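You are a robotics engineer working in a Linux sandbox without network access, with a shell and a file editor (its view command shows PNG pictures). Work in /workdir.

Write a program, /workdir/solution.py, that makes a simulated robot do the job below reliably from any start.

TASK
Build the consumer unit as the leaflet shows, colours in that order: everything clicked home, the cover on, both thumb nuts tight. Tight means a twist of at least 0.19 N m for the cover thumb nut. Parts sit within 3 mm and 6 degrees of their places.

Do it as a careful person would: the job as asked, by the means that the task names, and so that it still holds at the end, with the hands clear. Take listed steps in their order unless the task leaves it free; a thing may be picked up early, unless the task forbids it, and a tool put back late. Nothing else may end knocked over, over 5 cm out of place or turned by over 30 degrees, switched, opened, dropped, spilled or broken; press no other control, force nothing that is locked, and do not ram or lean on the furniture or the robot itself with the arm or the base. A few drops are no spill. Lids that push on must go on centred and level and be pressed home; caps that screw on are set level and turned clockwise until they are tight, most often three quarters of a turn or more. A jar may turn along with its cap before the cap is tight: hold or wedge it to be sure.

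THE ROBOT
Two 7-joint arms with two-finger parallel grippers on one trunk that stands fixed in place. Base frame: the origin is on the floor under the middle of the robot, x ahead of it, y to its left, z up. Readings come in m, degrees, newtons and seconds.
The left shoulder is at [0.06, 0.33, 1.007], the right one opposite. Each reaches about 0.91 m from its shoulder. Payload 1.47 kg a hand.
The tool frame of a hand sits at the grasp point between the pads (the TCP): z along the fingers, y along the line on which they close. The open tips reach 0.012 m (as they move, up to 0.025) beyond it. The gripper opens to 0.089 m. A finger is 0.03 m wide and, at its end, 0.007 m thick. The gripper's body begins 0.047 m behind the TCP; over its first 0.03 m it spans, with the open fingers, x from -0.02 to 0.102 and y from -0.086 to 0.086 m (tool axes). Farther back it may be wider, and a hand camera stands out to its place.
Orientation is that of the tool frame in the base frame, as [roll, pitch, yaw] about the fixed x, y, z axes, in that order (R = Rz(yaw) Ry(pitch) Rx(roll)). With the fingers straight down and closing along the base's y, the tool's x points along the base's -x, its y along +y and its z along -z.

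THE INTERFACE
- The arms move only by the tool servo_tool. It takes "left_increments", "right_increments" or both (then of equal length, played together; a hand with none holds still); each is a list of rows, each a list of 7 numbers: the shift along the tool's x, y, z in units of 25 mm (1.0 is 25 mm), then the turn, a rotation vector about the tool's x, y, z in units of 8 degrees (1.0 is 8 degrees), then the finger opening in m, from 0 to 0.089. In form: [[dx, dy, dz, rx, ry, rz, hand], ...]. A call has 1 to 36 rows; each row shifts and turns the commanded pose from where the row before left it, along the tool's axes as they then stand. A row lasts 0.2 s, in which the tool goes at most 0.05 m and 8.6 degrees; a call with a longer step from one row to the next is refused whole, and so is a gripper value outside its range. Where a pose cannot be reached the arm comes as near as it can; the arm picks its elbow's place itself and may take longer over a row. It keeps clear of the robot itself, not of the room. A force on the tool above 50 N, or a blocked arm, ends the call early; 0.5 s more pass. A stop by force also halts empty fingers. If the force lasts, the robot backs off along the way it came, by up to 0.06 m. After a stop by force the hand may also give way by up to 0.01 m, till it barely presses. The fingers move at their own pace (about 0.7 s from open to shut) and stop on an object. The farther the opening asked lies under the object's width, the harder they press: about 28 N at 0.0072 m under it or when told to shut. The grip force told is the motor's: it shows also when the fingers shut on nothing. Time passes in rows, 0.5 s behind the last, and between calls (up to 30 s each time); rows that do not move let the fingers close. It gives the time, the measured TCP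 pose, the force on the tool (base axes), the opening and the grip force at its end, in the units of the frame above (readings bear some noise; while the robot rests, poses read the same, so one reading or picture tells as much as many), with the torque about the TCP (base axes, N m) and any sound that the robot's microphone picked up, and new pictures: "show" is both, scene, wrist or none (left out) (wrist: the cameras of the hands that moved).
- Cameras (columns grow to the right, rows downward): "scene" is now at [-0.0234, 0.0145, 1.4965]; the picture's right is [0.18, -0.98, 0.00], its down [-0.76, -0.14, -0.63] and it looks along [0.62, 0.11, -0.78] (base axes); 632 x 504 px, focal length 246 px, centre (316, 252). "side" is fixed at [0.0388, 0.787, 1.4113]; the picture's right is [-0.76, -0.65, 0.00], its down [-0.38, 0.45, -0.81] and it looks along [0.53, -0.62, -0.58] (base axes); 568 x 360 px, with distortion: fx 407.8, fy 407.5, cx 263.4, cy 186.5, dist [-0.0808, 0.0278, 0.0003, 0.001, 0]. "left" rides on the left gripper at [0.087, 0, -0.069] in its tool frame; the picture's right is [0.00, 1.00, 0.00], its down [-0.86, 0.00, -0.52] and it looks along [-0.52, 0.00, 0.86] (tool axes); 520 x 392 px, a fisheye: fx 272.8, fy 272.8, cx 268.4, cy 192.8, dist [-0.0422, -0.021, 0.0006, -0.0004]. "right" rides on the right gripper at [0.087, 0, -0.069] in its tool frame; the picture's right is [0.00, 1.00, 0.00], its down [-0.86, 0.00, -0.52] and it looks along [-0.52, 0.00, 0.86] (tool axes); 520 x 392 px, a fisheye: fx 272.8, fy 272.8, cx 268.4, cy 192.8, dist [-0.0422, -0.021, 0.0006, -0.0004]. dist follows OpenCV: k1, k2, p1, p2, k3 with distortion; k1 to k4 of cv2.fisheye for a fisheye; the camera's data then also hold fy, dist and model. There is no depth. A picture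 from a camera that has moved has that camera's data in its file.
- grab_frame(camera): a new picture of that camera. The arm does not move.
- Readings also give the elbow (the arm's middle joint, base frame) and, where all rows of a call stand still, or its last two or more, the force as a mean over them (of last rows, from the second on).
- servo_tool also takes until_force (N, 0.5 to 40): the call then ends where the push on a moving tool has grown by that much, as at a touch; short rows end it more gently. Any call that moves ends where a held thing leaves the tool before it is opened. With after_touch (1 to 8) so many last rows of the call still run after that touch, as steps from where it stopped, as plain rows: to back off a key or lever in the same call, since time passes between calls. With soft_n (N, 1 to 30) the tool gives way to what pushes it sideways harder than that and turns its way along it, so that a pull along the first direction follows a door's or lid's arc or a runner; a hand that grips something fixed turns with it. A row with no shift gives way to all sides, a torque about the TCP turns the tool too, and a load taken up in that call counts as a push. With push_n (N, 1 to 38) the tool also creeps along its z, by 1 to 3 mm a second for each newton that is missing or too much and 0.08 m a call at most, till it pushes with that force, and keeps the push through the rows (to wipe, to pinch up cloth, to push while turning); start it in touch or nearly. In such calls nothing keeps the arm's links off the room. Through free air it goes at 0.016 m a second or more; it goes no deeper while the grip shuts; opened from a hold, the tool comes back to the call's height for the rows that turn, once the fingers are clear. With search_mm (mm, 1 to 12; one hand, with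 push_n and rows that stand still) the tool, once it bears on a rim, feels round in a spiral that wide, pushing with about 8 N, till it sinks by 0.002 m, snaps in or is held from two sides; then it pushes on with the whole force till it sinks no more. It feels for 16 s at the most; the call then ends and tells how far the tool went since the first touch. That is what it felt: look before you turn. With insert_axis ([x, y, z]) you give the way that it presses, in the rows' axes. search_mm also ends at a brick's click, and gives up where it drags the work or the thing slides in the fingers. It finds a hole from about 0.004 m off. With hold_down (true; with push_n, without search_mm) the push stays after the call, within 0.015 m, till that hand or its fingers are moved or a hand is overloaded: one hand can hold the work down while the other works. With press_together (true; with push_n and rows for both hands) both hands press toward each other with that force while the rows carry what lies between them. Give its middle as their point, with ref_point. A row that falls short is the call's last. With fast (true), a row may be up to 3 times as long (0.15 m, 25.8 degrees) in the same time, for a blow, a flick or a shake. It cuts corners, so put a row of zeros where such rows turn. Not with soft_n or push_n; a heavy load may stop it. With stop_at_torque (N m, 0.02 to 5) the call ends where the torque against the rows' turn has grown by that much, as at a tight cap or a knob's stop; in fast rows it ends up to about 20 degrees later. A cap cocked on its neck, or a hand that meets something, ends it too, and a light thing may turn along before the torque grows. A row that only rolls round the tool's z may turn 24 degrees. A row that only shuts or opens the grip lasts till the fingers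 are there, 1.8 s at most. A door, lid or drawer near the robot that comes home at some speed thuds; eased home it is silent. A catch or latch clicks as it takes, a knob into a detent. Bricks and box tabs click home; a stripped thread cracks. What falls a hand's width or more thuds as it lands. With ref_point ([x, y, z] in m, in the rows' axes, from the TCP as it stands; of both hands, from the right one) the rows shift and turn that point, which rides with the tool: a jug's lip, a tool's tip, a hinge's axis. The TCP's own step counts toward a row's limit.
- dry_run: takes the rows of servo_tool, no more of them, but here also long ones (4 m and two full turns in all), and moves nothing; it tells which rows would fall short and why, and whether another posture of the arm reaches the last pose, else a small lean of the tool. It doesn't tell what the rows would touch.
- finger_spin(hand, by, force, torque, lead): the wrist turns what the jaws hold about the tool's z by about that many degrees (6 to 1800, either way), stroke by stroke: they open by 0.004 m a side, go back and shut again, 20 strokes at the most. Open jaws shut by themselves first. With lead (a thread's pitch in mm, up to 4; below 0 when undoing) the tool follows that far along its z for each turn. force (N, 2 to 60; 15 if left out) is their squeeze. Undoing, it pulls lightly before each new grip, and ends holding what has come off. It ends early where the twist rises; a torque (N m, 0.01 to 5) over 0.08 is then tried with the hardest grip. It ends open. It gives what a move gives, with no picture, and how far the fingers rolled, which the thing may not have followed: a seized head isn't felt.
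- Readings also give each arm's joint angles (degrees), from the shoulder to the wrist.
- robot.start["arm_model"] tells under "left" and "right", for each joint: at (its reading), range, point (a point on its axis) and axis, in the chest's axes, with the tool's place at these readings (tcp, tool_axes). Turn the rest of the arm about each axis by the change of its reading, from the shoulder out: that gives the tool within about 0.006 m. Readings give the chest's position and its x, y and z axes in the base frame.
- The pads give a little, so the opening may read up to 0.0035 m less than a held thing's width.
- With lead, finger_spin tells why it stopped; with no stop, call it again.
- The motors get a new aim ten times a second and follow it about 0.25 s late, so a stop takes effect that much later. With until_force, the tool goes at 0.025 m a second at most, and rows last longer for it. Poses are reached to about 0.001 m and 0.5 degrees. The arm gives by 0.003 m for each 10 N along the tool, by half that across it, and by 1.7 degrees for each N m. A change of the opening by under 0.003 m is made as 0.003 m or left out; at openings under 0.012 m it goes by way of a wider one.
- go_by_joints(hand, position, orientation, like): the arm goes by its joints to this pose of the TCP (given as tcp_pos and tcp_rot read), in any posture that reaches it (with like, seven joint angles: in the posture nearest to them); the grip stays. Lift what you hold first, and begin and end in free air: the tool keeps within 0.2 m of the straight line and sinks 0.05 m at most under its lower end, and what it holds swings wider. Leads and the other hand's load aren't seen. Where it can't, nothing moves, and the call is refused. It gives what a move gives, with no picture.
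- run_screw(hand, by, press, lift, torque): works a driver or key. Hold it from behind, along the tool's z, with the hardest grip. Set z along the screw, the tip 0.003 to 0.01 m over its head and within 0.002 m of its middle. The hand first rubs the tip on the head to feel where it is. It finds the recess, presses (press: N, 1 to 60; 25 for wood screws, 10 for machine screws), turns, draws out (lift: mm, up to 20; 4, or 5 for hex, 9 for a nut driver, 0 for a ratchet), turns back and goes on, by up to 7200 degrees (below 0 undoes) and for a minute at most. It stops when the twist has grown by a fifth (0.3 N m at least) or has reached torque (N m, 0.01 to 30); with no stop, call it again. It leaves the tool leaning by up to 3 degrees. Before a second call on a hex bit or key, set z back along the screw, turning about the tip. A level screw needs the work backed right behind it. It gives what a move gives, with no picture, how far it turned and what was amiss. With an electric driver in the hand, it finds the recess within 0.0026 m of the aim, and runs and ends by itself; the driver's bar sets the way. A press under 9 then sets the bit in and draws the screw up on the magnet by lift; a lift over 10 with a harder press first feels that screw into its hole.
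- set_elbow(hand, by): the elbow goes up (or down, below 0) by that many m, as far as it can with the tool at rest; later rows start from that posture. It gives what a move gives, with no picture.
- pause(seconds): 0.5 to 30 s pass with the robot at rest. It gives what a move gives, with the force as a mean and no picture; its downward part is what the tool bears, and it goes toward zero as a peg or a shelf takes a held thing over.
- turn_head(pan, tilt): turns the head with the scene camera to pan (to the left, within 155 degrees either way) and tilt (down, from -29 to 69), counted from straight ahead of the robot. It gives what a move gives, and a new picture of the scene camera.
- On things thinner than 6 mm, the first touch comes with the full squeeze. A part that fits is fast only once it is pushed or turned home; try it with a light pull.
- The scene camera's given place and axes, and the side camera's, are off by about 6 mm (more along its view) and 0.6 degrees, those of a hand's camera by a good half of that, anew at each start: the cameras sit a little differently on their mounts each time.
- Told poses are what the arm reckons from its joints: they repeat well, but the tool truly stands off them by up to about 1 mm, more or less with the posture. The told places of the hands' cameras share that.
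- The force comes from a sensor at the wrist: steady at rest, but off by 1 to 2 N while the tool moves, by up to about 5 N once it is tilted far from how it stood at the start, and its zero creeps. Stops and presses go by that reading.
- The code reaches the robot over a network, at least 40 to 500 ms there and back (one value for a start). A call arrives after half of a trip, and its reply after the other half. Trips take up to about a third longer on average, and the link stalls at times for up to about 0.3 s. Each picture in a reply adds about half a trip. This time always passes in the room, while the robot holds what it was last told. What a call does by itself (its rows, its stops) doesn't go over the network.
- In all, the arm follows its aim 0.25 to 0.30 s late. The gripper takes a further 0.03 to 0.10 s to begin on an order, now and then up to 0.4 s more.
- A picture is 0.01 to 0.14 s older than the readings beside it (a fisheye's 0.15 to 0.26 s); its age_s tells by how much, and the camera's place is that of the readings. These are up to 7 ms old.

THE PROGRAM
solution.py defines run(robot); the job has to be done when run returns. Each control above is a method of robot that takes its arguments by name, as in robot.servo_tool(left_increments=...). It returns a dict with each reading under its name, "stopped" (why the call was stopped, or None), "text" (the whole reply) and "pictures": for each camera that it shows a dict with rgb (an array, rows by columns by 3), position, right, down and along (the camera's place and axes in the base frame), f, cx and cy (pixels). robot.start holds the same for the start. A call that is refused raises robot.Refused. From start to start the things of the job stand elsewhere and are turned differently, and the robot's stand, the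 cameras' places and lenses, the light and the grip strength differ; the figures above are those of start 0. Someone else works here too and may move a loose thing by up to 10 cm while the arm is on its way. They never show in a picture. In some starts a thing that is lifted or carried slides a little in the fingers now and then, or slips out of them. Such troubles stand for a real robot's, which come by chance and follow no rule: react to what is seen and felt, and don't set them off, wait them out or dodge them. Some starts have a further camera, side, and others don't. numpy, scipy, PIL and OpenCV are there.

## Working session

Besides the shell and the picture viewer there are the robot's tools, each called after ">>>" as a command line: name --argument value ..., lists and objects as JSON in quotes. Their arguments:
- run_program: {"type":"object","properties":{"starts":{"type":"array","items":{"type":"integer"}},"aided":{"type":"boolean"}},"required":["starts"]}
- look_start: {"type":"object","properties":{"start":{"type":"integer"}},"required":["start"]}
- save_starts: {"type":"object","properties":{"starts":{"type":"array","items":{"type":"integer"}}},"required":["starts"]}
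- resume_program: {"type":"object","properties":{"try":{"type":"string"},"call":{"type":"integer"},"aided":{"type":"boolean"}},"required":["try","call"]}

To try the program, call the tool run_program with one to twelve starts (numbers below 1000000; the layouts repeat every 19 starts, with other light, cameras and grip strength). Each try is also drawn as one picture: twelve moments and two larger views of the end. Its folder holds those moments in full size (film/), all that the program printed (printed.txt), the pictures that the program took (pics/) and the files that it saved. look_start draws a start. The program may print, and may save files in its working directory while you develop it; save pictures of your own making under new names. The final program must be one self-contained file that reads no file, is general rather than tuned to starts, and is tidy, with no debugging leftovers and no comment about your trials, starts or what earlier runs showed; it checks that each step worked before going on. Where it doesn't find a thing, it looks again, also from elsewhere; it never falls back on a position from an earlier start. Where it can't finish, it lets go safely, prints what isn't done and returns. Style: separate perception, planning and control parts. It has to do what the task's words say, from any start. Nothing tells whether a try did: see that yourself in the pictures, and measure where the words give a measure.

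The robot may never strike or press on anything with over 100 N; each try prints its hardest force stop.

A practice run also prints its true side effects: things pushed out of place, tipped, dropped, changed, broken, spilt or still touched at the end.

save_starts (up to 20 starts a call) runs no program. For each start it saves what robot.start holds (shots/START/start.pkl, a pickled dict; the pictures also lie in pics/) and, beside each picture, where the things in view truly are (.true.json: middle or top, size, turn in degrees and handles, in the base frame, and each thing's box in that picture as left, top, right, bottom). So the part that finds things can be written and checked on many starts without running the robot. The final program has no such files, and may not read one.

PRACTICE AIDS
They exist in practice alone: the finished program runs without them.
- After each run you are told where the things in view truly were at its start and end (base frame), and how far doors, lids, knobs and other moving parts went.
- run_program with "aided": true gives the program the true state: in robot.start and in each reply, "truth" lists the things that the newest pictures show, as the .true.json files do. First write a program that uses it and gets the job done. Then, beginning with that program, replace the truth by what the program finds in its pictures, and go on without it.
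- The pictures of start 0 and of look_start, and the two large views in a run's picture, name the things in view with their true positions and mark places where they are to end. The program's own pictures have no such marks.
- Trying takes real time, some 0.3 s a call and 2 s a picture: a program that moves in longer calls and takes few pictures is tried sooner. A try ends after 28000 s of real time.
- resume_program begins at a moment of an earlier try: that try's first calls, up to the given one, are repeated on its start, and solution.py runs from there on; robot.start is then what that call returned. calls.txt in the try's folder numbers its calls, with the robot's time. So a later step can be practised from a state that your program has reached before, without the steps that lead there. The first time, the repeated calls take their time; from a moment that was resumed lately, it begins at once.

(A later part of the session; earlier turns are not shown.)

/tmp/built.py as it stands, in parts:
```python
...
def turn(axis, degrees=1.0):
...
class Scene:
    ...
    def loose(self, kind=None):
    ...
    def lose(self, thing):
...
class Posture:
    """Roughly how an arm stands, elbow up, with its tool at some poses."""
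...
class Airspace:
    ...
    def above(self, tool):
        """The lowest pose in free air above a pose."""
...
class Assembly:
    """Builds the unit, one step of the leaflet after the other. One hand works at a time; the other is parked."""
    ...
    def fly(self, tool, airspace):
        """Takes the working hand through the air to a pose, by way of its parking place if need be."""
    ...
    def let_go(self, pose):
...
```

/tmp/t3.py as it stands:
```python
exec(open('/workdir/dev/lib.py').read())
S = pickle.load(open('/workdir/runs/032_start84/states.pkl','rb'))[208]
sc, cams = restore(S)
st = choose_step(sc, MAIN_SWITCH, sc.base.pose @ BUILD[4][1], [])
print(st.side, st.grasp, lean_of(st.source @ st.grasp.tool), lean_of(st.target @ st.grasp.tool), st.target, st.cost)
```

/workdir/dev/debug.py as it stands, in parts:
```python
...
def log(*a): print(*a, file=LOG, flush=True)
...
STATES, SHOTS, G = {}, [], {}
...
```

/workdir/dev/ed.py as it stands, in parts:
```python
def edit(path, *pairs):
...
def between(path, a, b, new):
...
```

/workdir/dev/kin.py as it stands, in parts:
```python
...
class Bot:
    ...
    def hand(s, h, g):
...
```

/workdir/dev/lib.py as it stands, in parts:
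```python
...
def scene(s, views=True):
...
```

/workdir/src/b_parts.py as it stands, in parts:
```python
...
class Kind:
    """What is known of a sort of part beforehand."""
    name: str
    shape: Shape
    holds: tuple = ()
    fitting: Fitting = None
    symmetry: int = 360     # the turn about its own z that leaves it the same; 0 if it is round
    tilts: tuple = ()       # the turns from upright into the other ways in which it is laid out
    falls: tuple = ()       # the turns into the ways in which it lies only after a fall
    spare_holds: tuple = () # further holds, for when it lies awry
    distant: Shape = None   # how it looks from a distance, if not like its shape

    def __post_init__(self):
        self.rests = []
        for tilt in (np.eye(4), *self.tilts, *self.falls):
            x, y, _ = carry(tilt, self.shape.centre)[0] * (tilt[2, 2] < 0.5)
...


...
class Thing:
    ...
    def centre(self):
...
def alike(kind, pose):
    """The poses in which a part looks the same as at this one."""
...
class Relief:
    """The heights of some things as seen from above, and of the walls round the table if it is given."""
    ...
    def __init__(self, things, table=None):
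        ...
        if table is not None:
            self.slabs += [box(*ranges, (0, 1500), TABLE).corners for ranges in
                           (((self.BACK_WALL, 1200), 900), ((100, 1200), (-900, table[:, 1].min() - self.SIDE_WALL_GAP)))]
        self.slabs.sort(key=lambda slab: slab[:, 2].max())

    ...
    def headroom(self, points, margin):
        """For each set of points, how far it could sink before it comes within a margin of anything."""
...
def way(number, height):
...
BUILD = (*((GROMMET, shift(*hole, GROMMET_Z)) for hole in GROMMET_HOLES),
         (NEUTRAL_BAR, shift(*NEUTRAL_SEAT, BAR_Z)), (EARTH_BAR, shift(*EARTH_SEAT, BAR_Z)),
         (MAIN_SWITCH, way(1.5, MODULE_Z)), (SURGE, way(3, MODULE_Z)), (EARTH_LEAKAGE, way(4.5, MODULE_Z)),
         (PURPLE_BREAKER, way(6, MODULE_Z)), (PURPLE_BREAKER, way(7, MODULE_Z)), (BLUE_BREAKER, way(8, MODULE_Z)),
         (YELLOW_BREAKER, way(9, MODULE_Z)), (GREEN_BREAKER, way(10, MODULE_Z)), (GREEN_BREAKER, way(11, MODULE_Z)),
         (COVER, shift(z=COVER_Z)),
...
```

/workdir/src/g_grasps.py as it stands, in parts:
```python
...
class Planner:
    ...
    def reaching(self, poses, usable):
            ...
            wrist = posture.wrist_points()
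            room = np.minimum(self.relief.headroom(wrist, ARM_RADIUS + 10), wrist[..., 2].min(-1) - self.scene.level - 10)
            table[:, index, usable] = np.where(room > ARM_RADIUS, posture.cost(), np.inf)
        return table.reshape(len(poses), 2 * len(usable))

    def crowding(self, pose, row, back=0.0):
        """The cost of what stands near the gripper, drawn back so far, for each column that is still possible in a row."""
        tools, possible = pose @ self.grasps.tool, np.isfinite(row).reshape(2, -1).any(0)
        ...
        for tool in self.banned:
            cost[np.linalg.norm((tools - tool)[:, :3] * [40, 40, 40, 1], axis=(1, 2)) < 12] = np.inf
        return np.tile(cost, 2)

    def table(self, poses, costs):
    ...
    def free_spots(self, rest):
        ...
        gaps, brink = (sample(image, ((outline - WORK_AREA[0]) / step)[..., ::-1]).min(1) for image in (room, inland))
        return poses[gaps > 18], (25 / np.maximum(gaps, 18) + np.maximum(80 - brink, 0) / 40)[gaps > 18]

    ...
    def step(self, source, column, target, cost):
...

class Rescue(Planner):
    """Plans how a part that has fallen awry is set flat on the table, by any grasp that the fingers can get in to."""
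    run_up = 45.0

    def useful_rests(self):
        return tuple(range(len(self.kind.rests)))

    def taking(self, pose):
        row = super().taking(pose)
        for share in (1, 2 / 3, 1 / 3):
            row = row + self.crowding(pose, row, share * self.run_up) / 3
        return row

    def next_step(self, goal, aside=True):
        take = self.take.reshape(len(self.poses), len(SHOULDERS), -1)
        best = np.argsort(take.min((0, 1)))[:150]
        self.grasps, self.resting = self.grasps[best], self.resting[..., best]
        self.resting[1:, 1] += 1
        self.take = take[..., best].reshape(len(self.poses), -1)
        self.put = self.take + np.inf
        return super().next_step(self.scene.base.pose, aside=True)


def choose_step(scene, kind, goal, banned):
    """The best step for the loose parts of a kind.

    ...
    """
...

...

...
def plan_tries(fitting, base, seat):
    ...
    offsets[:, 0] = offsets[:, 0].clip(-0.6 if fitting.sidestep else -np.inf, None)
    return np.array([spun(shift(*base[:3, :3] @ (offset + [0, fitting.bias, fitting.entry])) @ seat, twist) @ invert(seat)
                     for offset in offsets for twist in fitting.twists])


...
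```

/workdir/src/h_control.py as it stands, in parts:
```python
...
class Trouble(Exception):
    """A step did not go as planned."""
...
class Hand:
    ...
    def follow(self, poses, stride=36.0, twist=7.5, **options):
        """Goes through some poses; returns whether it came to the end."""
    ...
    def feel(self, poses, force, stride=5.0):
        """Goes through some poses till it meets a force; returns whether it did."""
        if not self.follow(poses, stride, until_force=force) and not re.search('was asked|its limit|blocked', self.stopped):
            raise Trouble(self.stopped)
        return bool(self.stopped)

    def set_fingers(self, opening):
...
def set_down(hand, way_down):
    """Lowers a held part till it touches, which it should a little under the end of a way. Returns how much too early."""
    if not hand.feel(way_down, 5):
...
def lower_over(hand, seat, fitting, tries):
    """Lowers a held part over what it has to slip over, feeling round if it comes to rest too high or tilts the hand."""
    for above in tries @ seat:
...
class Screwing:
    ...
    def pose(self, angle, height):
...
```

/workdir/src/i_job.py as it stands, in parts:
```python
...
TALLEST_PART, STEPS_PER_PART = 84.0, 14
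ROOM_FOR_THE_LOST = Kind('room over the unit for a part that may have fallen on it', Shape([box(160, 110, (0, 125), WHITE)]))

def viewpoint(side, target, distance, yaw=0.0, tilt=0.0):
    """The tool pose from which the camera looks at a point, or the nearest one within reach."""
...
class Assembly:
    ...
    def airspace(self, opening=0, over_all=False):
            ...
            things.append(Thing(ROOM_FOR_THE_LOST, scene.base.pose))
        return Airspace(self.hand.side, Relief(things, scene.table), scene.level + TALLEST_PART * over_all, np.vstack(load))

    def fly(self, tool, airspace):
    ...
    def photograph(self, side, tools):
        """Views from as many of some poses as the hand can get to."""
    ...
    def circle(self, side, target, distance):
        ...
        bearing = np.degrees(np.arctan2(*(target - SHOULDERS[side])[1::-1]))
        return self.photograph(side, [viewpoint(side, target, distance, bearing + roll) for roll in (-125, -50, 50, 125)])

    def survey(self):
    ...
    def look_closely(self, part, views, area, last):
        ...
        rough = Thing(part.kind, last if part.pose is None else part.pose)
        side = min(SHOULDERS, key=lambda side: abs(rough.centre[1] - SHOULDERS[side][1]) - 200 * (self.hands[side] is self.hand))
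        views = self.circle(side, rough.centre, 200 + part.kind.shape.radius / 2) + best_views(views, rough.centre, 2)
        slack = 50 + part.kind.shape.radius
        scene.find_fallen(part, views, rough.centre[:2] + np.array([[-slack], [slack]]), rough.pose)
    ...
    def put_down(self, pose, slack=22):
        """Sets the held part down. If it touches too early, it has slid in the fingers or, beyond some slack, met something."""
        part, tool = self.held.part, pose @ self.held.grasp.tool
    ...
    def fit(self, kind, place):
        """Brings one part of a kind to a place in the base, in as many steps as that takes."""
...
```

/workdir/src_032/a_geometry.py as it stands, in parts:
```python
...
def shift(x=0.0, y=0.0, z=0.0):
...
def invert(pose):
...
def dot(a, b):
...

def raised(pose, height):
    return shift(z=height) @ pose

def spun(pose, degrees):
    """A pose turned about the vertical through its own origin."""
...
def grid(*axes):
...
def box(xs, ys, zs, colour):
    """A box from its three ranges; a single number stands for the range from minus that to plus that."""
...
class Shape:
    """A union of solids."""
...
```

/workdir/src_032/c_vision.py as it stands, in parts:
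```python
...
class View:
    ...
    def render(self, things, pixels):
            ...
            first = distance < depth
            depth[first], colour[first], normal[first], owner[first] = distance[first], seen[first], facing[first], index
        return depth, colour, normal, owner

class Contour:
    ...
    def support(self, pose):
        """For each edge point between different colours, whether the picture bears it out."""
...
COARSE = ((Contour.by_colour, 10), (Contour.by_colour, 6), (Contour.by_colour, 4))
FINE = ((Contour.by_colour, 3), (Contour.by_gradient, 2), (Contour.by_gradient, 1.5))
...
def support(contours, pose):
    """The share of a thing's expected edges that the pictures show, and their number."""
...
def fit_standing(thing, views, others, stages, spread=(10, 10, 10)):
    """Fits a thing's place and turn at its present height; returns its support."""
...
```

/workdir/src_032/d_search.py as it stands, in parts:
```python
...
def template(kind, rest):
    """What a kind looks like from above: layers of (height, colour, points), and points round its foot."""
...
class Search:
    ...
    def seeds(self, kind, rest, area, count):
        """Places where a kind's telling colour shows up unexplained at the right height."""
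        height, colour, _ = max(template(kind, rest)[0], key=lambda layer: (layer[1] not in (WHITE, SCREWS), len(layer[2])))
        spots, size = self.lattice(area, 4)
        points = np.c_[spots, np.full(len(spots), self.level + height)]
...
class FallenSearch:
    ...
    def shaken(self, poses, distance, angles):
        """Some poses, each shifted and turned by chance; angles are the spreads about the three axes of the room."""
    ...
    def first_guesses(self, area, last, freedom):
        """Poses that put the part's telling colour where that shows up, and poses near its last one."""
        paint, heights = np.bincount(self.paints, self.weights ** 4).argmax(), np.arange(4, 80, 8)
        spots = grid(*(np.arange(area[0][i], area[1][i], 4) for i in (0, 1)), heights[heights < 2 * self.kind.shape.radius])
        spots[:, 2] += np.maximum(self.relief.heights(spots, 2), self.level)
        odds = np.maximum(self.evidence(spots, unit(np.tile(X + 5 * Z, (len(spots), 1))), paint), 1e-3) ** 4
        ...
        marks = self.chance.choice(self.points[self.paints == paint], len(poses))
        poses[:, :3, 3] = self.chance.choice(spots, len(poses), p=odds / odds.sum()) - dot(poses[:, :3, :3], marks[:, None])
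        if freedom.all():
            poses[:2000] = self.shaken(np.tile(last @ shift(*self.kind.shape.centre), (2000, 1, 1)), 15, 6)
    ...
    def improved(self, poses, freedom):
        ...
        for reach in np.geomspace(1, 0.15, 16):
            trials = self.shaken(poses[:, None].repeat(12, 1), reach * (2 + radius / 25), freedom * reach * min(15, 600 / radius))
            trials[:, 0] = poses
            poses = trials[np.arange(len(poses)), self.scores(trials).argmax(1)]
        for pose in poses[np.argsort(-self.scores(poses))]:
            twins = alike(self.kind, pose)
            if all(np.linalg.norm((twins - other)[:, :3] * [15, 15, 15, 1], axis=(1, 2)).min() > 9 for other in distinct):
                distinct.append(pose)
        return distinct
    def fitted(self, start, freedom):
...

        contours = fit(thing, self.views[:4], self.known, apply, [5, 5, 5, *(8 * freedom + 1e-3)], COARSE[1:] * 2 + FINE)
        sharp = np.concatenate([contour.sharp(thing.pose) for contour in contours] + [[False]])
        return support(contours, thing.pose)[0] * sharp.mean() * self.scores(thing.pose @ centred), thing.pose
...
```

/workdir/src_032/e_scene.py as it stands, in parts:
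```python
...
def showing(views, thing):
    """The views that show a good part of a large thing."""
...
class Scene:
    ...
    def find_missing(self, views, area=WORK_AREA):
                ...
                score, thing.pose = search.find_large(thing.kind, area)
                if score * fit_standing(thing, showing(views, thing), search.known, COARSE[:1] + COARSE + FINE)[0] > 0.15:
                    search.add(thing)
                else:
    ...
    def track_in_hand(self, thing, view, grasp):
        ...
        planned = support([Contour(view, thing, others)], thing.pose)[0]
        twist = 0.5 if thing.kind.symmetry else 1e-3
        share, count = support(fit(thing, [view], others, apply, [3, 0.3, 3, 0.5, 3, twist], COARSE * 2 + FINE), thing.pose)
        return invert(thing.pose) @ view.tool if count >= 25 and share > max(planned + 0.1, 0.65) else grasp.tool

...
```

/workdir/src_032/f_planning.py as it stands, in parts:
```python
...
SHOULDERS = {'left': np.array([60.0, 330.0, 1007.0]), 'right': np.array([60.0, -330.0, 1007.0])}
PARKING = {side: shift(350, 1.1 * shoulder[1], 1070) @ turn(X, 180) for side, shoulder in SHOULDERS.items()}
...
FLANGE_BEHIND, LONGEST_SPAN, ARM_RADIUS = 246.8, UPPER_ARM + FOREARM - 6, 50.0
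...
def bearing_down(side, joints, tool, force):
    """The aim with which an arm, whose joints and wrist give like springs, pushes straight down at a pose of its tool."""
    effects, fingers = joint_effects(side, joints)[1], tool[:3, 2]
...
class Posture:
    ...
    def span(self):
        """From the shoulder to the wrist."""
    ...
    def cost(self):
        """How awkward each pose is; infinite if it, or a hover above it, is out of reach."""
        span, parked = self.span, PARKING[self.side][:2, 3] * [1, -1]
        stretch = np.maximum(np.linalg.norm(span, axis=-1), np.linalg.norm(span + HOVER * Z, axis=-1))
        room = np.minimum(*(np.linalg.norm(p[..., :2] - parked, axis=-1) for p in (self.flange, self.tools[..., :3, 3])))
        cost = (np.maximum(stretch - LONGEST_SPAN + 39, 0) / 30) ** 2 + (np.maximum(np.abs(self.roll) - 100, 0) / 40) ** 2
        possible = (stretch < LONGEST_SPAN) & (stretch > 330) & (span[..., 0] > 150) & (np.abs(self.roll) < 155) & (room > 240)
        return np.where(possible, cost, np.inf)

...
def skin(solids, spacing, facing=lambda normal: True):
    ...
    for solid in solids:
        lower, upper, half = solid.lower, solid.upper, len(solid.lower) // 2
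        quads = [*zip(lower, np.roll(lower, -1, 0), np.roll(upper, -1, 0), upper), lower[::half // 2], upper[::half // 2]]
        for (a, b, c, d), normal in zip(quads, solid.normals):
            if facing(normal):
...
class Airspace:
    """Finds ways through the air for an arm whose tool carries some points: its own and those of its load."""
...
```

```bash
cd /workdir && export OMP_NUM_THREADS=1 OPENBLAS_NUM_THREADS=1 && cat > /tmp/e4.py <<'E'
exec(open('dev/ed.py').read())
edit('b_parts.py', '''            self.slabs += [box(*ranges, (0, 1500), TABLE).corners for ranges in
                           (((self.BACK_WALL, 1200), 900), ((100, 1200), (-900, table[:, 1].min() - self.SIDE_WALL_GAP)))]
''', '''            walls = ((self.BACK_WALL, 1200), 900), ((100, 1200), (-900, table[:, 1].min() - self.SIDE_WALL_GAP))
            self.slabs += [box(*ranges, (0, 1500), TABLE).corners for ranges in walls]
''',
'''    symmetry: int = 360     # the turn about its own z that leaves it the same; 0 if it is round
    tilts: tuple = ()       # the turns from upright into the other ways in which it is laid out
    falls: tuple = ()       # the turns into the ways in which it lies only after a fall
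    spare_holds: tuple = () # further holds, for when it lies awry
    distant: Shape = None   # how''', '''    symmetry: int = 360         # the turn about its own z that leaves it the same; 0 if it is round
    tilts: tuple = ()           # the turns from upright into the other ways in which it is laid out
    falls: tuple = ()           # the turns into the ways in which it lies only after a fall
    spare_holds: tuple = ()     # further holds, for when it lies awry
    distant: Shape = None       # how''')
edit('c_vision.py', '''            depth[first], colour[first], normal[first], owner[first] = distance[first], seen[first], facing[first], index
''', '''            depth[first], colour[first] = distance[first], seen[first]
            normal[first], owner[first] = facing[first], index
''')
edit('d_search.py', '''        height, colour, _ = max(template(kind, rest)[0], key=lambda layer: (layer[1] not in (WHITE, SCREWS), len(layer[2])))
''', '''        layers = template(kind, rest)[0]
        height, colour, _ = max(layers, key=lambda layer: (layer[1] not in (WHITE, SCREWS), len(layer[2])))
''', '''        paint, heights = np.bincount(self.paints, self.weights ** 4).argmax(), np.arange(4, 80, 8)
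        spots = grid(*(np.arange(area[0][i], area[1][i], 4) for i in (0, 1)), heights[heights < 2 * self.kind.shape.radius])
''', '''        paint = np.bincount(self.paints, self.weights ** 4).argmax()
        heights = np.arange(4, min(80, 2 * self.kind.shape.radius), 8)
        spots = grid(*(np.arange(area[0][i], area[1][i], 4) for i in (0, 1)), heights)
''', '''        poses[:, :3, 3] = self.chance.choice(spots, len(poses), p=odds / odds.sum()) - dot(poses[:, :3, :3], marks[:, None])
''', '''        places = self.chance.choice(spots, len(poses), p=odds / odds.sum())
        poses[:, :3, 3] = places - dot(poses[:, :3, :3], marks[:, None])
''', '''            trials = self.shaken(poses[:, None].repeat(12, 1), reach * (2 + radius / 25), freedom * reach * min(15, 600 / radius))
''', '''            trials = self.shaken(poses[:, None].repeat(12, 1), reach * (2 + radius / 25),
                                 freedom * reach * min(15, 600 / radius))
''', '''            twins = alike(self.kind, pose)
            if all(np.linalg.norm((twins - other)[:, :3] * [15, 15, 15, 1], axis=(1, 2)).min() > 9 for other in distinct):
''', '''            twins = alike(self.kind, pose)
            if all(difference(twins, other, 15).min() > 9 for other in distinct):
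''', '''        contours = fit(thing, self.views[:4], self.known, apply, [5, 5, 5, *(8 * freedom + 1e-3)], COARSE[1:] * 2 + FINE)
''', '''        spread = [5, 5, 5, *(8 * freedom + 1e-3)]
        contours = fit(thing, self.views[:4], self.known, apply, spread, COARSE[1:] * 2 + FINE)
''')
edit('a_geometry.py', '''def raised(pose, height):
''', '''def difference(poses, pose, lever):
    """How much each of some poses differs from one pose, with turns counted at the end of a lever."""
    return np.linalg.norm((poses - pose)[:, :3] * [lever, lever, lever, 1], axis=(1, 2))


def raised(pose, height):
''')
edit('e_scene.py', '''                if score * fit_standing(thing, showing(views, thing), search.known, COARSE[:1] + COARSE + FINE)[0] > 0.15:
''', '''                share, _ = fit_standing(thing, showing(views, thing), search.known, COARSE[:1] + COARSE + FINE)
                if score * share > 0.15:
''', '''        twist = 0.5 if thing.kind.symmetry else 1e-3
        share, count = support(fit(thing, [view], others, apply, [3, 0.3, 3, 0.5, 3, twist], COARSE * 2 + FINE), thing.pose)
''', '''        spread = [3, 0.3, 3, 0.5, 3, 0.5 if thing.kind.symmetry else 1e-3]
        share, count = support(fit(thing, [view], others, apply, spread, COARSE * 2 + FINE), thing.pose)
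''')
edit('f_planning.py', '''    """The aim with which an arm, whose joints and wrist give like springs, pushes straight down at a pose of its tool."""''',
'''    """The aim with which an arm, whose joints and wrist give like springs, pushes straight down at a tool pose."""''',
'''        span, parked = self.span, PARKING[self.side][:2, 3] * [1, -1]
''', '''        span, roll, other_hand = self.span, np.abs(self.roll), PARKING[self.side][:2, 3] * [1, -1]
''',
'''        room = np.minimum(*(np.linalg.norm(p[..., :2] - parked, axis=-1) for p in (self.flange, self.tools[..., :3, 3])))
        cost = (np.maximum(stretch - LONGEST_SPAN + 39, 0) / 30) ** 2 + (np.maximum(np.abs(self.roll) - 100, 0) / 40) ** 2
        possible = (stretch < LONGEST_SPAN) & (stretch > 330) & (span[..., 0] > 150) & (np.abs(self.roll) < 155) & (room > 240)
''', '''        room = np.linalg.norm([self.flange[..., :2] - other_hand, self.tools[..., :2, 3] - other_hand], axis=-1).min(0)
        cost = (np.maximum(stretch - LONGEST_SPAN + 39, 0) / 30) ** 2 + (np.maximum(roll - 100, 0) / 40) ** 2
        possible = (stretch < LONGEST_SPAN) & (stretch > 330) & (span[..., 0] > 150) & (roll < 155) & (room > 240)
''', '''        lower, upper, half = solid.lower, solid.upper, len(solid.lower) // 2
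        quads = [*zip(lower, np.roll(lower, -1, 0), np.roll(upper, -1, 0), upper), lower[::half // 2], upper[::half // 2]]
''', '''        lower, upper, quarter = solid.lower, solid.upper, len(solid.lower) // 4
        quads = [*zip(lower, np.roll(lower, -1, 0), np.roll(upper, -1, 0), upper), lower[::quarter], upper[::quarter]]
''')
edit('g_grasps.py', '''            room = np.minimum(self.relief.headroom(wrist, ARM_RADIUS + 10), wrist[..., 2].min(-1) - self.scene.level - 10)
''', '''            over_table = wrist[..., 2].min(-1) - self.scene.level
            room = np.minimum(self.relief.headroom(wrist, ARM_RADIUS + 10), over_table - 10)
''', '''        """The cost of what stands near the gripper, drawn back so far, for each column that is still possible in a row."""''',
'''        """The cost of what stands near the gripper, drawn back so far, for each column still possible in a row."""''',
'''            cost[np.linalg.norm((tools - tool)[:, :3] * [40, 40, 40, 1], axis=(1, 2)) < 12] = np.inf''', '''            cost[difference(tools, tool, 40) < 12] = np.inf''',
'''    return np.array([spun(shift(*base[:3, :3] @ (offset + [0, fitting.bias, fitting.entry])) @ seat, twist) @ invert(seat)
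                     for offset in offsets for twist in fitting.twists])
''', '''    moves = (offsets + [0, fitting.bias, fitting.entry]) @ base[:3, :3].T
    return np.array([spun(shift(*move) @ seat, twist) @ invert(seat) for move in moves for twist in fitting.twists])
''', '''np.maximum(80 - brink, 0) / 40''', '''np.maximum(120 - brink, 0) / 50''')
between('g_grasps.py', 'class Rescue(Planner):', 'def choose_step(', '''class Rescue(Planner):
    """Plans how a part that lies awry or hemmed in is set flat on the table, by any grasp that the fingers get to."""
    run_up = 45.0

    def useful_rests(self):
        return tuple(range(len(self.kind.rests)))

    def taking(self, pose):
        row = super().taking(pose)
        for share in (1, 2 / 3, 1 / 3):
            row = row + self.crowding(pose, row, share * self.run_up) / 3
        return row

    def next_step(self, goal, aside=True):
        """The step out into the open, by one of the best grasps. It leaves the part upright if that costs little."""
        take = self.take.reshape(len(self.poses), len(SHOULDERS), -1)
        best = np.argsort(take.min((0, 1)))[:150]
        self.grasps, self.resting = self.grasps[best], self.resting[..., best]
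        self.resting[1:] += 1
        self.take = take[..., best].reshape(len(self.poses), -1)
        self.put = self.take + np.inf
        return super().next_step(self.scene.base.pose, aside=True)


''')
edit('h_control.py', '''        if not self.follow(poses, stride, until_force=force) and not re.search('was asked|its limit|blocked', self.stopped):
            raise Trouble(self.stopped)
        return bool(self.stopped)
''', '''        met = not self.follow(poses, stride, until_force=force)
        if met and not re.search('was asked|its limit|blocked', self.stopped):
            raise Trouble(self.stopped)
        return met
''', '''    """Lowers a held part till it touches, which it should a little under the end of a way. Returns how much too early."""''',
'''    """Lowers a held part till it touches, as it should a little under the end of a way. Returns how much too early."""''',
'''    """Lowers a held part over what it has to slip over, feeling round if it comes to rest too high or tilts the hand."""''',
'''    """Lowers a held part over what it has to slip over, feeling round if it rests too high or tilts the hand."""''')
edit('i_job.py', '''ROOM_FOR_THE_LOST = Kind('room over the unit for a part that may have fallen on it', Shape([box(160, 110, (0, 125), WHITE)]))''',
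'''ROOM_FOR_THE_LOST = Kind('room for a part that may have fallen on the unit', Shape([box(160, 110, (0, 125), WHITE)]))''',
'''        return Airspace(self.hand.side, Relief(things, scene.table), scene.level + TALLEST_PART * over_all, np.vstack(load))
''', '''        floor = scene.level + TALLEST_PART * over_all
        return Airspace(self.hand.side, Relief(things, scene.table), floor, np.vstack(load))
''', '''        return self.photograph(side, [viewpoint(side, target, distance, bearing + roll) for roll in (-125, -50, 50, 125)])
''', '''        yaws = bearing + np.array([-125, -50, 50, 125])
        return self.photograph(side, [viewpoint(side, target, distance, yaw) for yaw in yaws])
''', '''        side = min(SHOULDERS, key=lambda side: abs(rough.centre[1] - SHOULDERS[side][1]) - 200 * (self.hands[side] is self.hand))
''', '''        side = min(SHOULDERS, key=lambda side: abs(rough.centre[1] - SHOULDERS[side][1])
                   + 200 * (self.hands[side] is not self.hand))
''', '''        """Sets the held part down. If it touches too early, it has slid in the fingers or, beyond some slack, met something."""''',
'''        """Sets the held part down, and returns whether it touched at the right height.

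        If it touches too early, it has slid in the fingers or, beyond some slack, met something.
        """''')
E
python /tmp/e4.py; awk 'length > 120 {print FILENAME":"FNR":"$0}' src/*.py; python /tmp/t3.py | tail -5; cat dev/plan_all.py
```

```text
       [ -1.  ,   0.  ,   0.  ,  32.25],
       [  0.  ,   0.  ,   0.  ,   1.  ]]), width=np.float64(82.0), final=np.False_, cost=np.float64(0.9377575663677556)) 24.484001377952225 0.0 [[  0.    -1.     0.   540.  ]
 [  0.     0.     1.   181.5 ]
 [ -1.     0.     0.   757.65]
 [  0.     0.     0.     1.  ]] 6.6867085
"""plan_all.py mincost layouts...: plans whole jobs offline, flights included."""
exec(open('dev/lib.py').read())
def desc(st):
    g=st.grasp; a=st.source@g.tool; b=st.target@g.tool
    return f"{st.side[0].upper()} w{g.width:.0f} lean{lean_of(a):.0f}/{lean_of(b):.0f} roll{Posture(st.side,a).roll:.0f}/{Posture(st.side,b).roll:.0f}" + ('' if st.final else f' ->{st.target[:2,3].round()}')
class Fake:
    def __init__(s,side): s.side=side; s.aim=PARKING[side]; s.joints=Posture(side,s.aim).joints(); s.opening=0; s.top=0
    def move(s,poses,stride=0):
        for p in poses:
            j=solve_joints(s.side,p,s.joints)
            if j is None: raise Trouble(f'leg unreachable {p[:3,3].round()} {s.joints.round()}')
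            s.joints,s.aim=j,p
    def swing(s,t,j): s.aim,s.joints=t,j; s.top=max(s.top,t[2,3])
LAST=[]
_fl=Airspace.flight
def flight(s,j,a,b):
    LAST[:]=[j.round(),a[:3,3].round(),b[:3,3].round(),round(float(lean_of(a))),round(float(lean_of(b))),Posture(s.side,b).roll.round()]; r=_fl(s,j,a,b)
    return r
Airspace.flight=flight
def act(A,st):
    h=A.use(st.side); g=st.grasp; op=opening_for(g.width); tool=st.source@g.tool
    look=A.airspace(op).above(tool@shift(z=-HOVER)); A.fly(look,A.airspace(op,over_all=apart(h.aim,look)[0]>150)); h.opening=op
    a=A.airspace(op); A.fly(a.above(tool),a); h.move(a.way_down(h.aim,tool)); A.held=st; h.opening=g.width-9; h.top=0
    tool=st.target@g.tool; a=A.airspace(); A.fly(a.above(tool),a); h.move(a.way_down(h.aim,tool)); h.opening=op
    return h.top
for s in map(int,sys.argv[2:]):
    sc=scene(s,False); t0=time.time(); n=0
    A=Assembly.__new__(Assembly); A.scene=sc; A.hands={h:Fake(h) for h in SHOULDERS}; A.hand=A.held=None
    for kind,place in BUILD:
        goal=sc.base.pose@place; t=time.time()
        c=[p for p in sc.loose(kind) if p.pose is not None]
        if not c: print('  missing',kind.name); continue
        line=[]; r=None; first=0
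        for k in range(7):
            st=choose_step(sc,kind,goal,[])
            if not st: line.append('NO PLAN'); c[0].pose=goal; c[0].fitted=True; first=99; break
            n+=1; first=max(first,st.cost+20*(st.part.kind is not kind))
            if r is None: r=(st.part.rest, st.part.pose[:2,3].round())
            line.append(('' if st.part.kind is kind else f'[{st.part.kind.name}] ')+desc(st))
            try:
                top=act(A,st)
                if top>1010: line.append(f'HIGH {top:.0f}'); first=99
            except Trouble as e:
                import traceback; line.append(f'TROUBLE {e} held={bool(A.held)} ' + '>'.join(f.name for f in traceback.extract_tb(e.__traceback__)) + str(LAST)); first=99; first=99; A.hands={h:Fake(h) for h in SHOULDERS}; A.hand=None
            A.held=None; st.part.pose=st.target
            if st.final: st.part.fitted=True; break
        if first>float(sys.argv[1]) or kind.name==os.environ.get('K'): print(f'  {kind.name[:9]:9} {r} c{first:.1f} t{time.time()-t:.1f}', ' | '.join(line))
    print('layout',s,'steps',n,'time',round(time.time()-t0),flush=True)
```

```bash
cd /workdir && export OMP_NUM_THREADS=1 OPENBLAS_NUM_THREADS=1 && cat > dev/x_fall.py <<'E'

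_install = Assembly.install
def install(A, step):
    sc, hand = A.scene, A.hand
    if 'drops' not in G:
        G['rng'] = rng = np.random.default_rng(int(abs(sc.base.pose[1, 3]) * 10))
        G['drops'] = {int(rng.choice(c)) for c in ([2, 3], [4, 6], [5, 7, 8], [9, 10, 11, 12], [13, 13, 14], [15, 16, 17])}; log('drops', G['drops'])
    i, rng = len(BUILD) - len(sc.loose()), G['rng']
    if i not in G['drops']: return _install(A, step)
    G['drops'].remove(i)
    for _ in range(50):
        pose = step.target.copy(); pose[:2, 3] = sc.base.pose[:2, 3] + rng.uniform(-1, 1, 2) * [90, 140] * (0.6 if i == 13 else 1)
        pose = pose @ turn(rng.normal(0, 1, 3) * ([3, 3, 15] if i == 13 else [12, 12, 30]))
        tool = pose @ step.grasp.tool
        if np.isfinite(Posture(step.side, tool).cost()) and (i < 14 or np.linalg.norm((invert(sc.base.pose) @ pose)[:2, 3] - [99, -12]) > 70): break
    airspace = A.airspace(over_all=i < 13); tool = airspace.above(tool)
    A.fly(tool, airspace); A.let_go(hand.pose @ invert(step.grasp.tool)); log('   DROPPED #%d' % G['spy'].n, step.part.centre); sc.lose(step.part)
    raise Trouble('dropped')
Assembly.install = install
E
python dev/mk.py +dev/x_fall.py; (timeout 300 python dev/plan_all.py 50 2 8 > /tmp/p0.txt 2>&1 & timeout 300 python dev/plan_all.py 50 9 12 > /tmp/p1.txt 2>&1; wait); cat /tmp/p0.txt /tmp/p1.txt
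```

```text
layout 2 steps 27 time 96
layout 8 steps 27 time 76
layout 9 steps 28 time 103
layout 12 steps 27 time 90
```

>>> run_program --starts '[90,91,92,93]' --aided true

```text
start 90: the program ran to its end; ended at 1456 s after 594 calls; force stops 0; side effects: none; picture: runs/033_start90/film.png
truly, at the start (base frame, m): consumer unit cover middle [0.668, 0.515, 0.761], turned 73.0 degrees; main switch module middle [0.797, -0.062, 0.758], turned 28.0 degrees; surge module middle [0.821, -0.284, 0.749], turned 87.0 degrees; earth leakage module middle [0.556, -0.297, 0.758], turned 34.0 degrees; purple breaker middle [0.654, -0.133, 0.778], turned -64.0 degrees; purple breaker middle [0.504, -0.091, 0.778], turned -84.0 degrees; blue breaker middle [0.752, -0.153, 0.778], turned -90.0 degrees; yellow breaker middle [0.617, -0.197, 0.778], turned -79.0 degrees; green breaker middle [0.628, -0.075, 0.778], turned -94.0 degrees; green breaker middle [0.51, -0.168, 0.778], turned -99.0 degrees; neutral bar middle [0.583, -0.017, 0.747], turned -31.0 degrees; earth bar middle [0.56, 0.186, 0.747], turned 82.0 degrees; cable grommet middle [0.506, 0.265, 0.751], turned 110.0 degrees; cable grommet middle [0.467, -0.273, 0.751], turned 25.0 degrees; blanking plate middle [0.502, -0.024, 0.75], turned -160.0 degrees; cover thumb nut middle [0.56, 0.067, 0.747], turned 30.0 degrees
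truly, at the end (base frame, m): consumer unit cover middle [0.668, 0.515, 0.761], turned 73.0 degrees; main switch module middle [0.683, 0.234, 0.793], turned -90.0 degrees; surge module middle [0.683, 0.206, 0.788], turned -90.0 degrees; earth leakage module middle [0.731, 0.027, 0.784], turned -165.0 degrees; purple breaker middle [0.654, -0.133, 0.778], turned -64.0 degrees; purple breaker middle [0.504, -0.091, 0.778], turned -84.0 degrees; blue breaker middle [0.752, -0.153, 0.778], turned -90.0 degrees; yellow breaker middle [0.617, -0.197, 0.778], turned -79.0 degrees; green breaker middle [0.628, -0.075, 0.778], turned -94.0 degrees; green breaker middle [0.51, -0.168, 0.778], turned -99.0 degrees; neutral bar middle [0.757, 0.213, 0.76], turned 90.0 degrees; earth bar middle [0.757, 0.107, 0.76], turned 90.0 degrees; cable grommet middle [0.62, 0.165, 0.752], turned 110.0 degrees; cable grommet middle [0.62, 0.095, 0.752], turned 25.0 degrees; blanking plate middle [0.502, -0.024, 0.75], turned -160.0 degrees; cover thumb nut middle [0.56, 0.067, 0.747], turned 30.0 degrees
Stopped, as the earth leakage module could not be brought to its place. Not fitted: earth leakage module, purple breaker, purple breaker, blue breaker, yellow breaker, green breaker, green breaker, cover, thumb nut, thumb nut, blanking plate, blanking plate

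start 91: the program ran to its end; ended at 2389 s after 942 calls; force stops 0; side effects: cu2 lights on the floor; picture: runs/033_start91/film.png
truly, at the start (base frame, m): consumer unit cover middle [0.651, 0.473, 0.761], turned -19.0 degrees; main switch module middle [0.782, -0.151, 0.758], turned -114.0 degrees; surge module middle [0.713, -0.372, 0.749], turned 63.0 degrees; earth leakage module middle [0.529, -0.358, 0.758], turned 140.0 degrees; purple breaker middle [0.642, -0.183, 0.778], turned -98.0 degrees; purple breaker middle [0.527, -0.137, 0.778], turned -106.0 degrees; blue breaker middle [0.807, -0.229, 0.778], turned -107.0 degrees; yellow breaker middle [0.675, -0.276, 0.778], turned -84.0 degrees; green breaker middle [0.642, -0.117, 0.778], turned -82.0 degrees; green breaker middle [0.499, -0.186, 0.778], turned -93.0 degrees; neutral bar middle [0.531, 0.183, 0.747], turned -166.0 degrees; earth bar middle [0.548, 0.028, 0.747], turned -71.0 degrees; cable grommet middle [0.589, -0.231, 0.751], turned -177.0 degrees; cable grommet middle [0.481, -0.047, 0.751], turned -51.0 degrees; blanking plate middle [0.902, -0.216, 0.75], turned -5.0 degrees; cover thumb nut middle [0.535, 0.246, 0.747], turned 44.0 degrees
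truly, at the end (base frame, m): consumer unit cover middle [0.651, 0.473, 0.761], turned -19.0 degrees; main switch module middle [0.683, 0.184, 0.793], turned -90.0 degrees; surge module middle [0.683, 0.156, 0.788], turned -90.0 degrees; earth leakage module middle [0.683, 0.13, 0.793], turned -90.0 degrees; purple breaker middle [0.683, 0.103, 0.793], turned -90.0 degrees; purple breaker middle [0.683, 0.085, 0.793], turned -90.0 degrees; blue breaker middle [0.683, 0.067, 0.793], turned -90.0 degrees; yellow breaker middle [0.683, 0.049, 0.793], turned -90.0 degrees; green breaker middle [0.371, 0.193, 0.009], turned 107.0 degrees; green breaker middle [0.683, 0.031, 0.793], turned -90.0 degrees; neutral bar middle [0.757, 0.163, 0.76], turned 90.0 degrees; earth bar middle [0.757, 0.057, 0.76], turned 90.0 degrees; cable grommet middle [0.62, 0.045, 0.752], turned 153.0 degrees; cable grommet middle [0.62, 0.115, 0.752], turned -51.0 degrees; blanking plate middle [0.902, -0.216, 0.75], turned -5.0 degrees; cover thumb nut middle [0.535, 0.246, 0.747], turned 44.0 degrees
Stopped, as the green breaker could not be brought to its place. Not fitted: green breaker, cover, thumb nut, thumb nut, blanking plate, blanking plate

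start 92: the program ran to its end; ended at 2782 s after 1242 calls; force stops 0; side effects: none; picture: runs/033_start92/film.png
truly, at the start (base frame, m): consumer unit cover middle [0.617, 0.517, 0.761], turned -121.0 degrees; main switch module middle [0.829, -0.045, 0.758], turned -61.0 degrees; surge module middle [0.684, -0.377, 0.749], turned -59.0 degrees; earth leakage module middle [0.871, -0.166, 0.758], turned 96.0 degrees; purple breaker middle [0.604, -0.149, 0.778], turned -88.0 degrees; purple breaker middle [0.489, -0.048, 0.778], turned -79.0 degrees; blue breaker middle [0.747, -0.128, 0.778], turned -92.0 degrees; yellow breaker middle [0.64, -0.207, 0.778], turned -116.0 degrees; green breaker middle [0.623, -0.083, 0.778], turned -107.0 degrees; green breaker middle [0.495, -0.111, 0.778], turned -100.0 degrees; neutral bar middle [0.448, 0.182, 0.747], turned -17.0 degrees; earth bar middle [0.476, 0.041, 0.747], turned -122.0 degrees; cable grommet middle [0.766, 0.067, 0.751], turned -9.0 degrees; cable grommet middle [0.449, -0.241, 0.751], turned -62.0 degrees; blanking plate middle [0.696, -0.277, 0.75], turned -55.0 degrees; cover thumb nut middle [0.508, 0.125, 0.747], turned -73.0 degrees
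truly, at the end (base frame, m): consumer unit cover middle [0.645, 0.134, 0.788], turned -90.0 degrees; main switch module middle [0.633, 0.234, 0.793], turned -90.0 degrees; surge module middle [0.633, 0.206, 0.788], turned -90.0 degrees; earth leakage module middle [0.633, 0.18, 0.793], turned -90.0 degrees; purple breaker middle [0.633, 0.135, 0.793], turned -90.0 degrees; purple breaker middle [0.633, 0.153, 0.793], turned -91.0 degrees; blue breaker middle [0.633, 0.117, 0.793], turned -90.0 degrees; yellow breaker middle [0.633, 0.099, 0.793], turned -90.0 degrees; green breaker middle [0.633, 0.063, 0.793], turned -90.0 degrees; green breaker middle [0.633, 0.081, 0.793], turned -90.0 degrees; neutral bar middle [0.707, 0.213, 0.76], turned 90.0 degrees; earth bar middle [0.707, 0.107, 0.76], turned -90.0 degrees; cable grommet middle [0.57, 0.095, 0.752], turned 9.0 degrees; cable grommet middle [0.57, 0.165, 0.752], turned -62.0 degrees; blanking plate middle [0.633, 0.044, 0.811], turned 90.0 degrees; cover thumb nut middle [0.573, 0.255, 0.816], turned -104.0 degrees

start 93: the program ran to its end; ended at 2007 s after 882 calls; force stops 0; side effects: none; picture: runs/033_start93/film.png
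truly, at the start (base frame, m): consumer unit cover middle [0.655, 0.423, 0.761], turned 70.0 degrees; main switch module middle [0.779, -0.154, 0.758], turned 86.0 degrees; surge module middle [0.555, -0.433, 0.749], turned 167.0 degrees; earth leakage module middle [0.708, -0.45, 0.758], turned -18.0 degrees; purple breaker middle [0.654, -0.253, 0.778], turned -99.0 degrees; purple breaker middle [0.515, -0.195, 0.778], turned -96.0 degrees; blue breaker middle [0.798, -0.27, 0.778], turned -111.0 degrees; yellow breaker middle [0.658, -0.331, 0.778], turned -94.0 degrees; green breaker middle [0.614, -0.157, 0.778], turned -121.0 degrees; green breaker middle [0.509, -0.237, 0.778], turned -87.0 degrees; neutral bar middle [0.509, 0.069, 0.752], turned -88.0 degrees; earth bar middle [0.466, -0.014, 0.747], turned 87.0 degrees; cable grommet middle [0.565, 0.154, 0.751], turned 96.0 degrees; cable grommet middle [0.561, 0.018, 0.751], turned -71.0 degrees; blanking plate middle [0.56, -0.32, 0.75], turned 100.0 degrees; cover thumb nut middle [0.552, 0.093, 0.747], turned 10.0 degrees
truly, at the end (base frame, m): consumer unit cover middle [0.655, 0.423, 0.761], turned 70.0 degrees; main switch module middle [0.683, 0.134, 0.793], turned -90.0 degrees; surge module middle [0.683, 0.107, 0.788], turned -90.0 degrees; earth leakage module middle [0.683, 0.08, 0.793], turned -90.0 degrees; purple breaker middle [0.709, 0.009, 0.769], turned 180.0 degrees; purple breaker middle [0.549, 0.003, 0.778], turned -1.0 degrees; blue breaker middle [0.798, -0.27, 0.778], turned -111.0 degrees; yellow breaker middle [0.658, -0.331, 0.778], turned -94.0 degrees; green breaker middle [0.614, -0.157, 0.778], turned -121.0 degrees; green breaker middle [0.509, -0.237, 0.778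], turned -87.0 degrees; neutral bar middle [0.757, 0.113, 0.76], turned 90.0 degrees; earth bar middle [0.757, 0.007, 0.76], turned 90.0 degrees; cable grommet middle [0.62, -0.005, 0.752], turned 96.0 degrees; cable grommet middle [0.62, 0.065, 0.752], turned -71.0 degrees; blanking plate middle [0.56, -0.32, 0.75], turned 100.0 degrees; cover thumb nut middle [0.552, 0.093, 0.747], turned 10.0 degrees
Stopped, as the purple breaker could not be brought to its place. Not fitted: purple breaker, purple breaker, blue breaker, yellow breaker, green breaker, green breaker, cover, thumb nut, thumb nut, blanking plate, blanking plate
```

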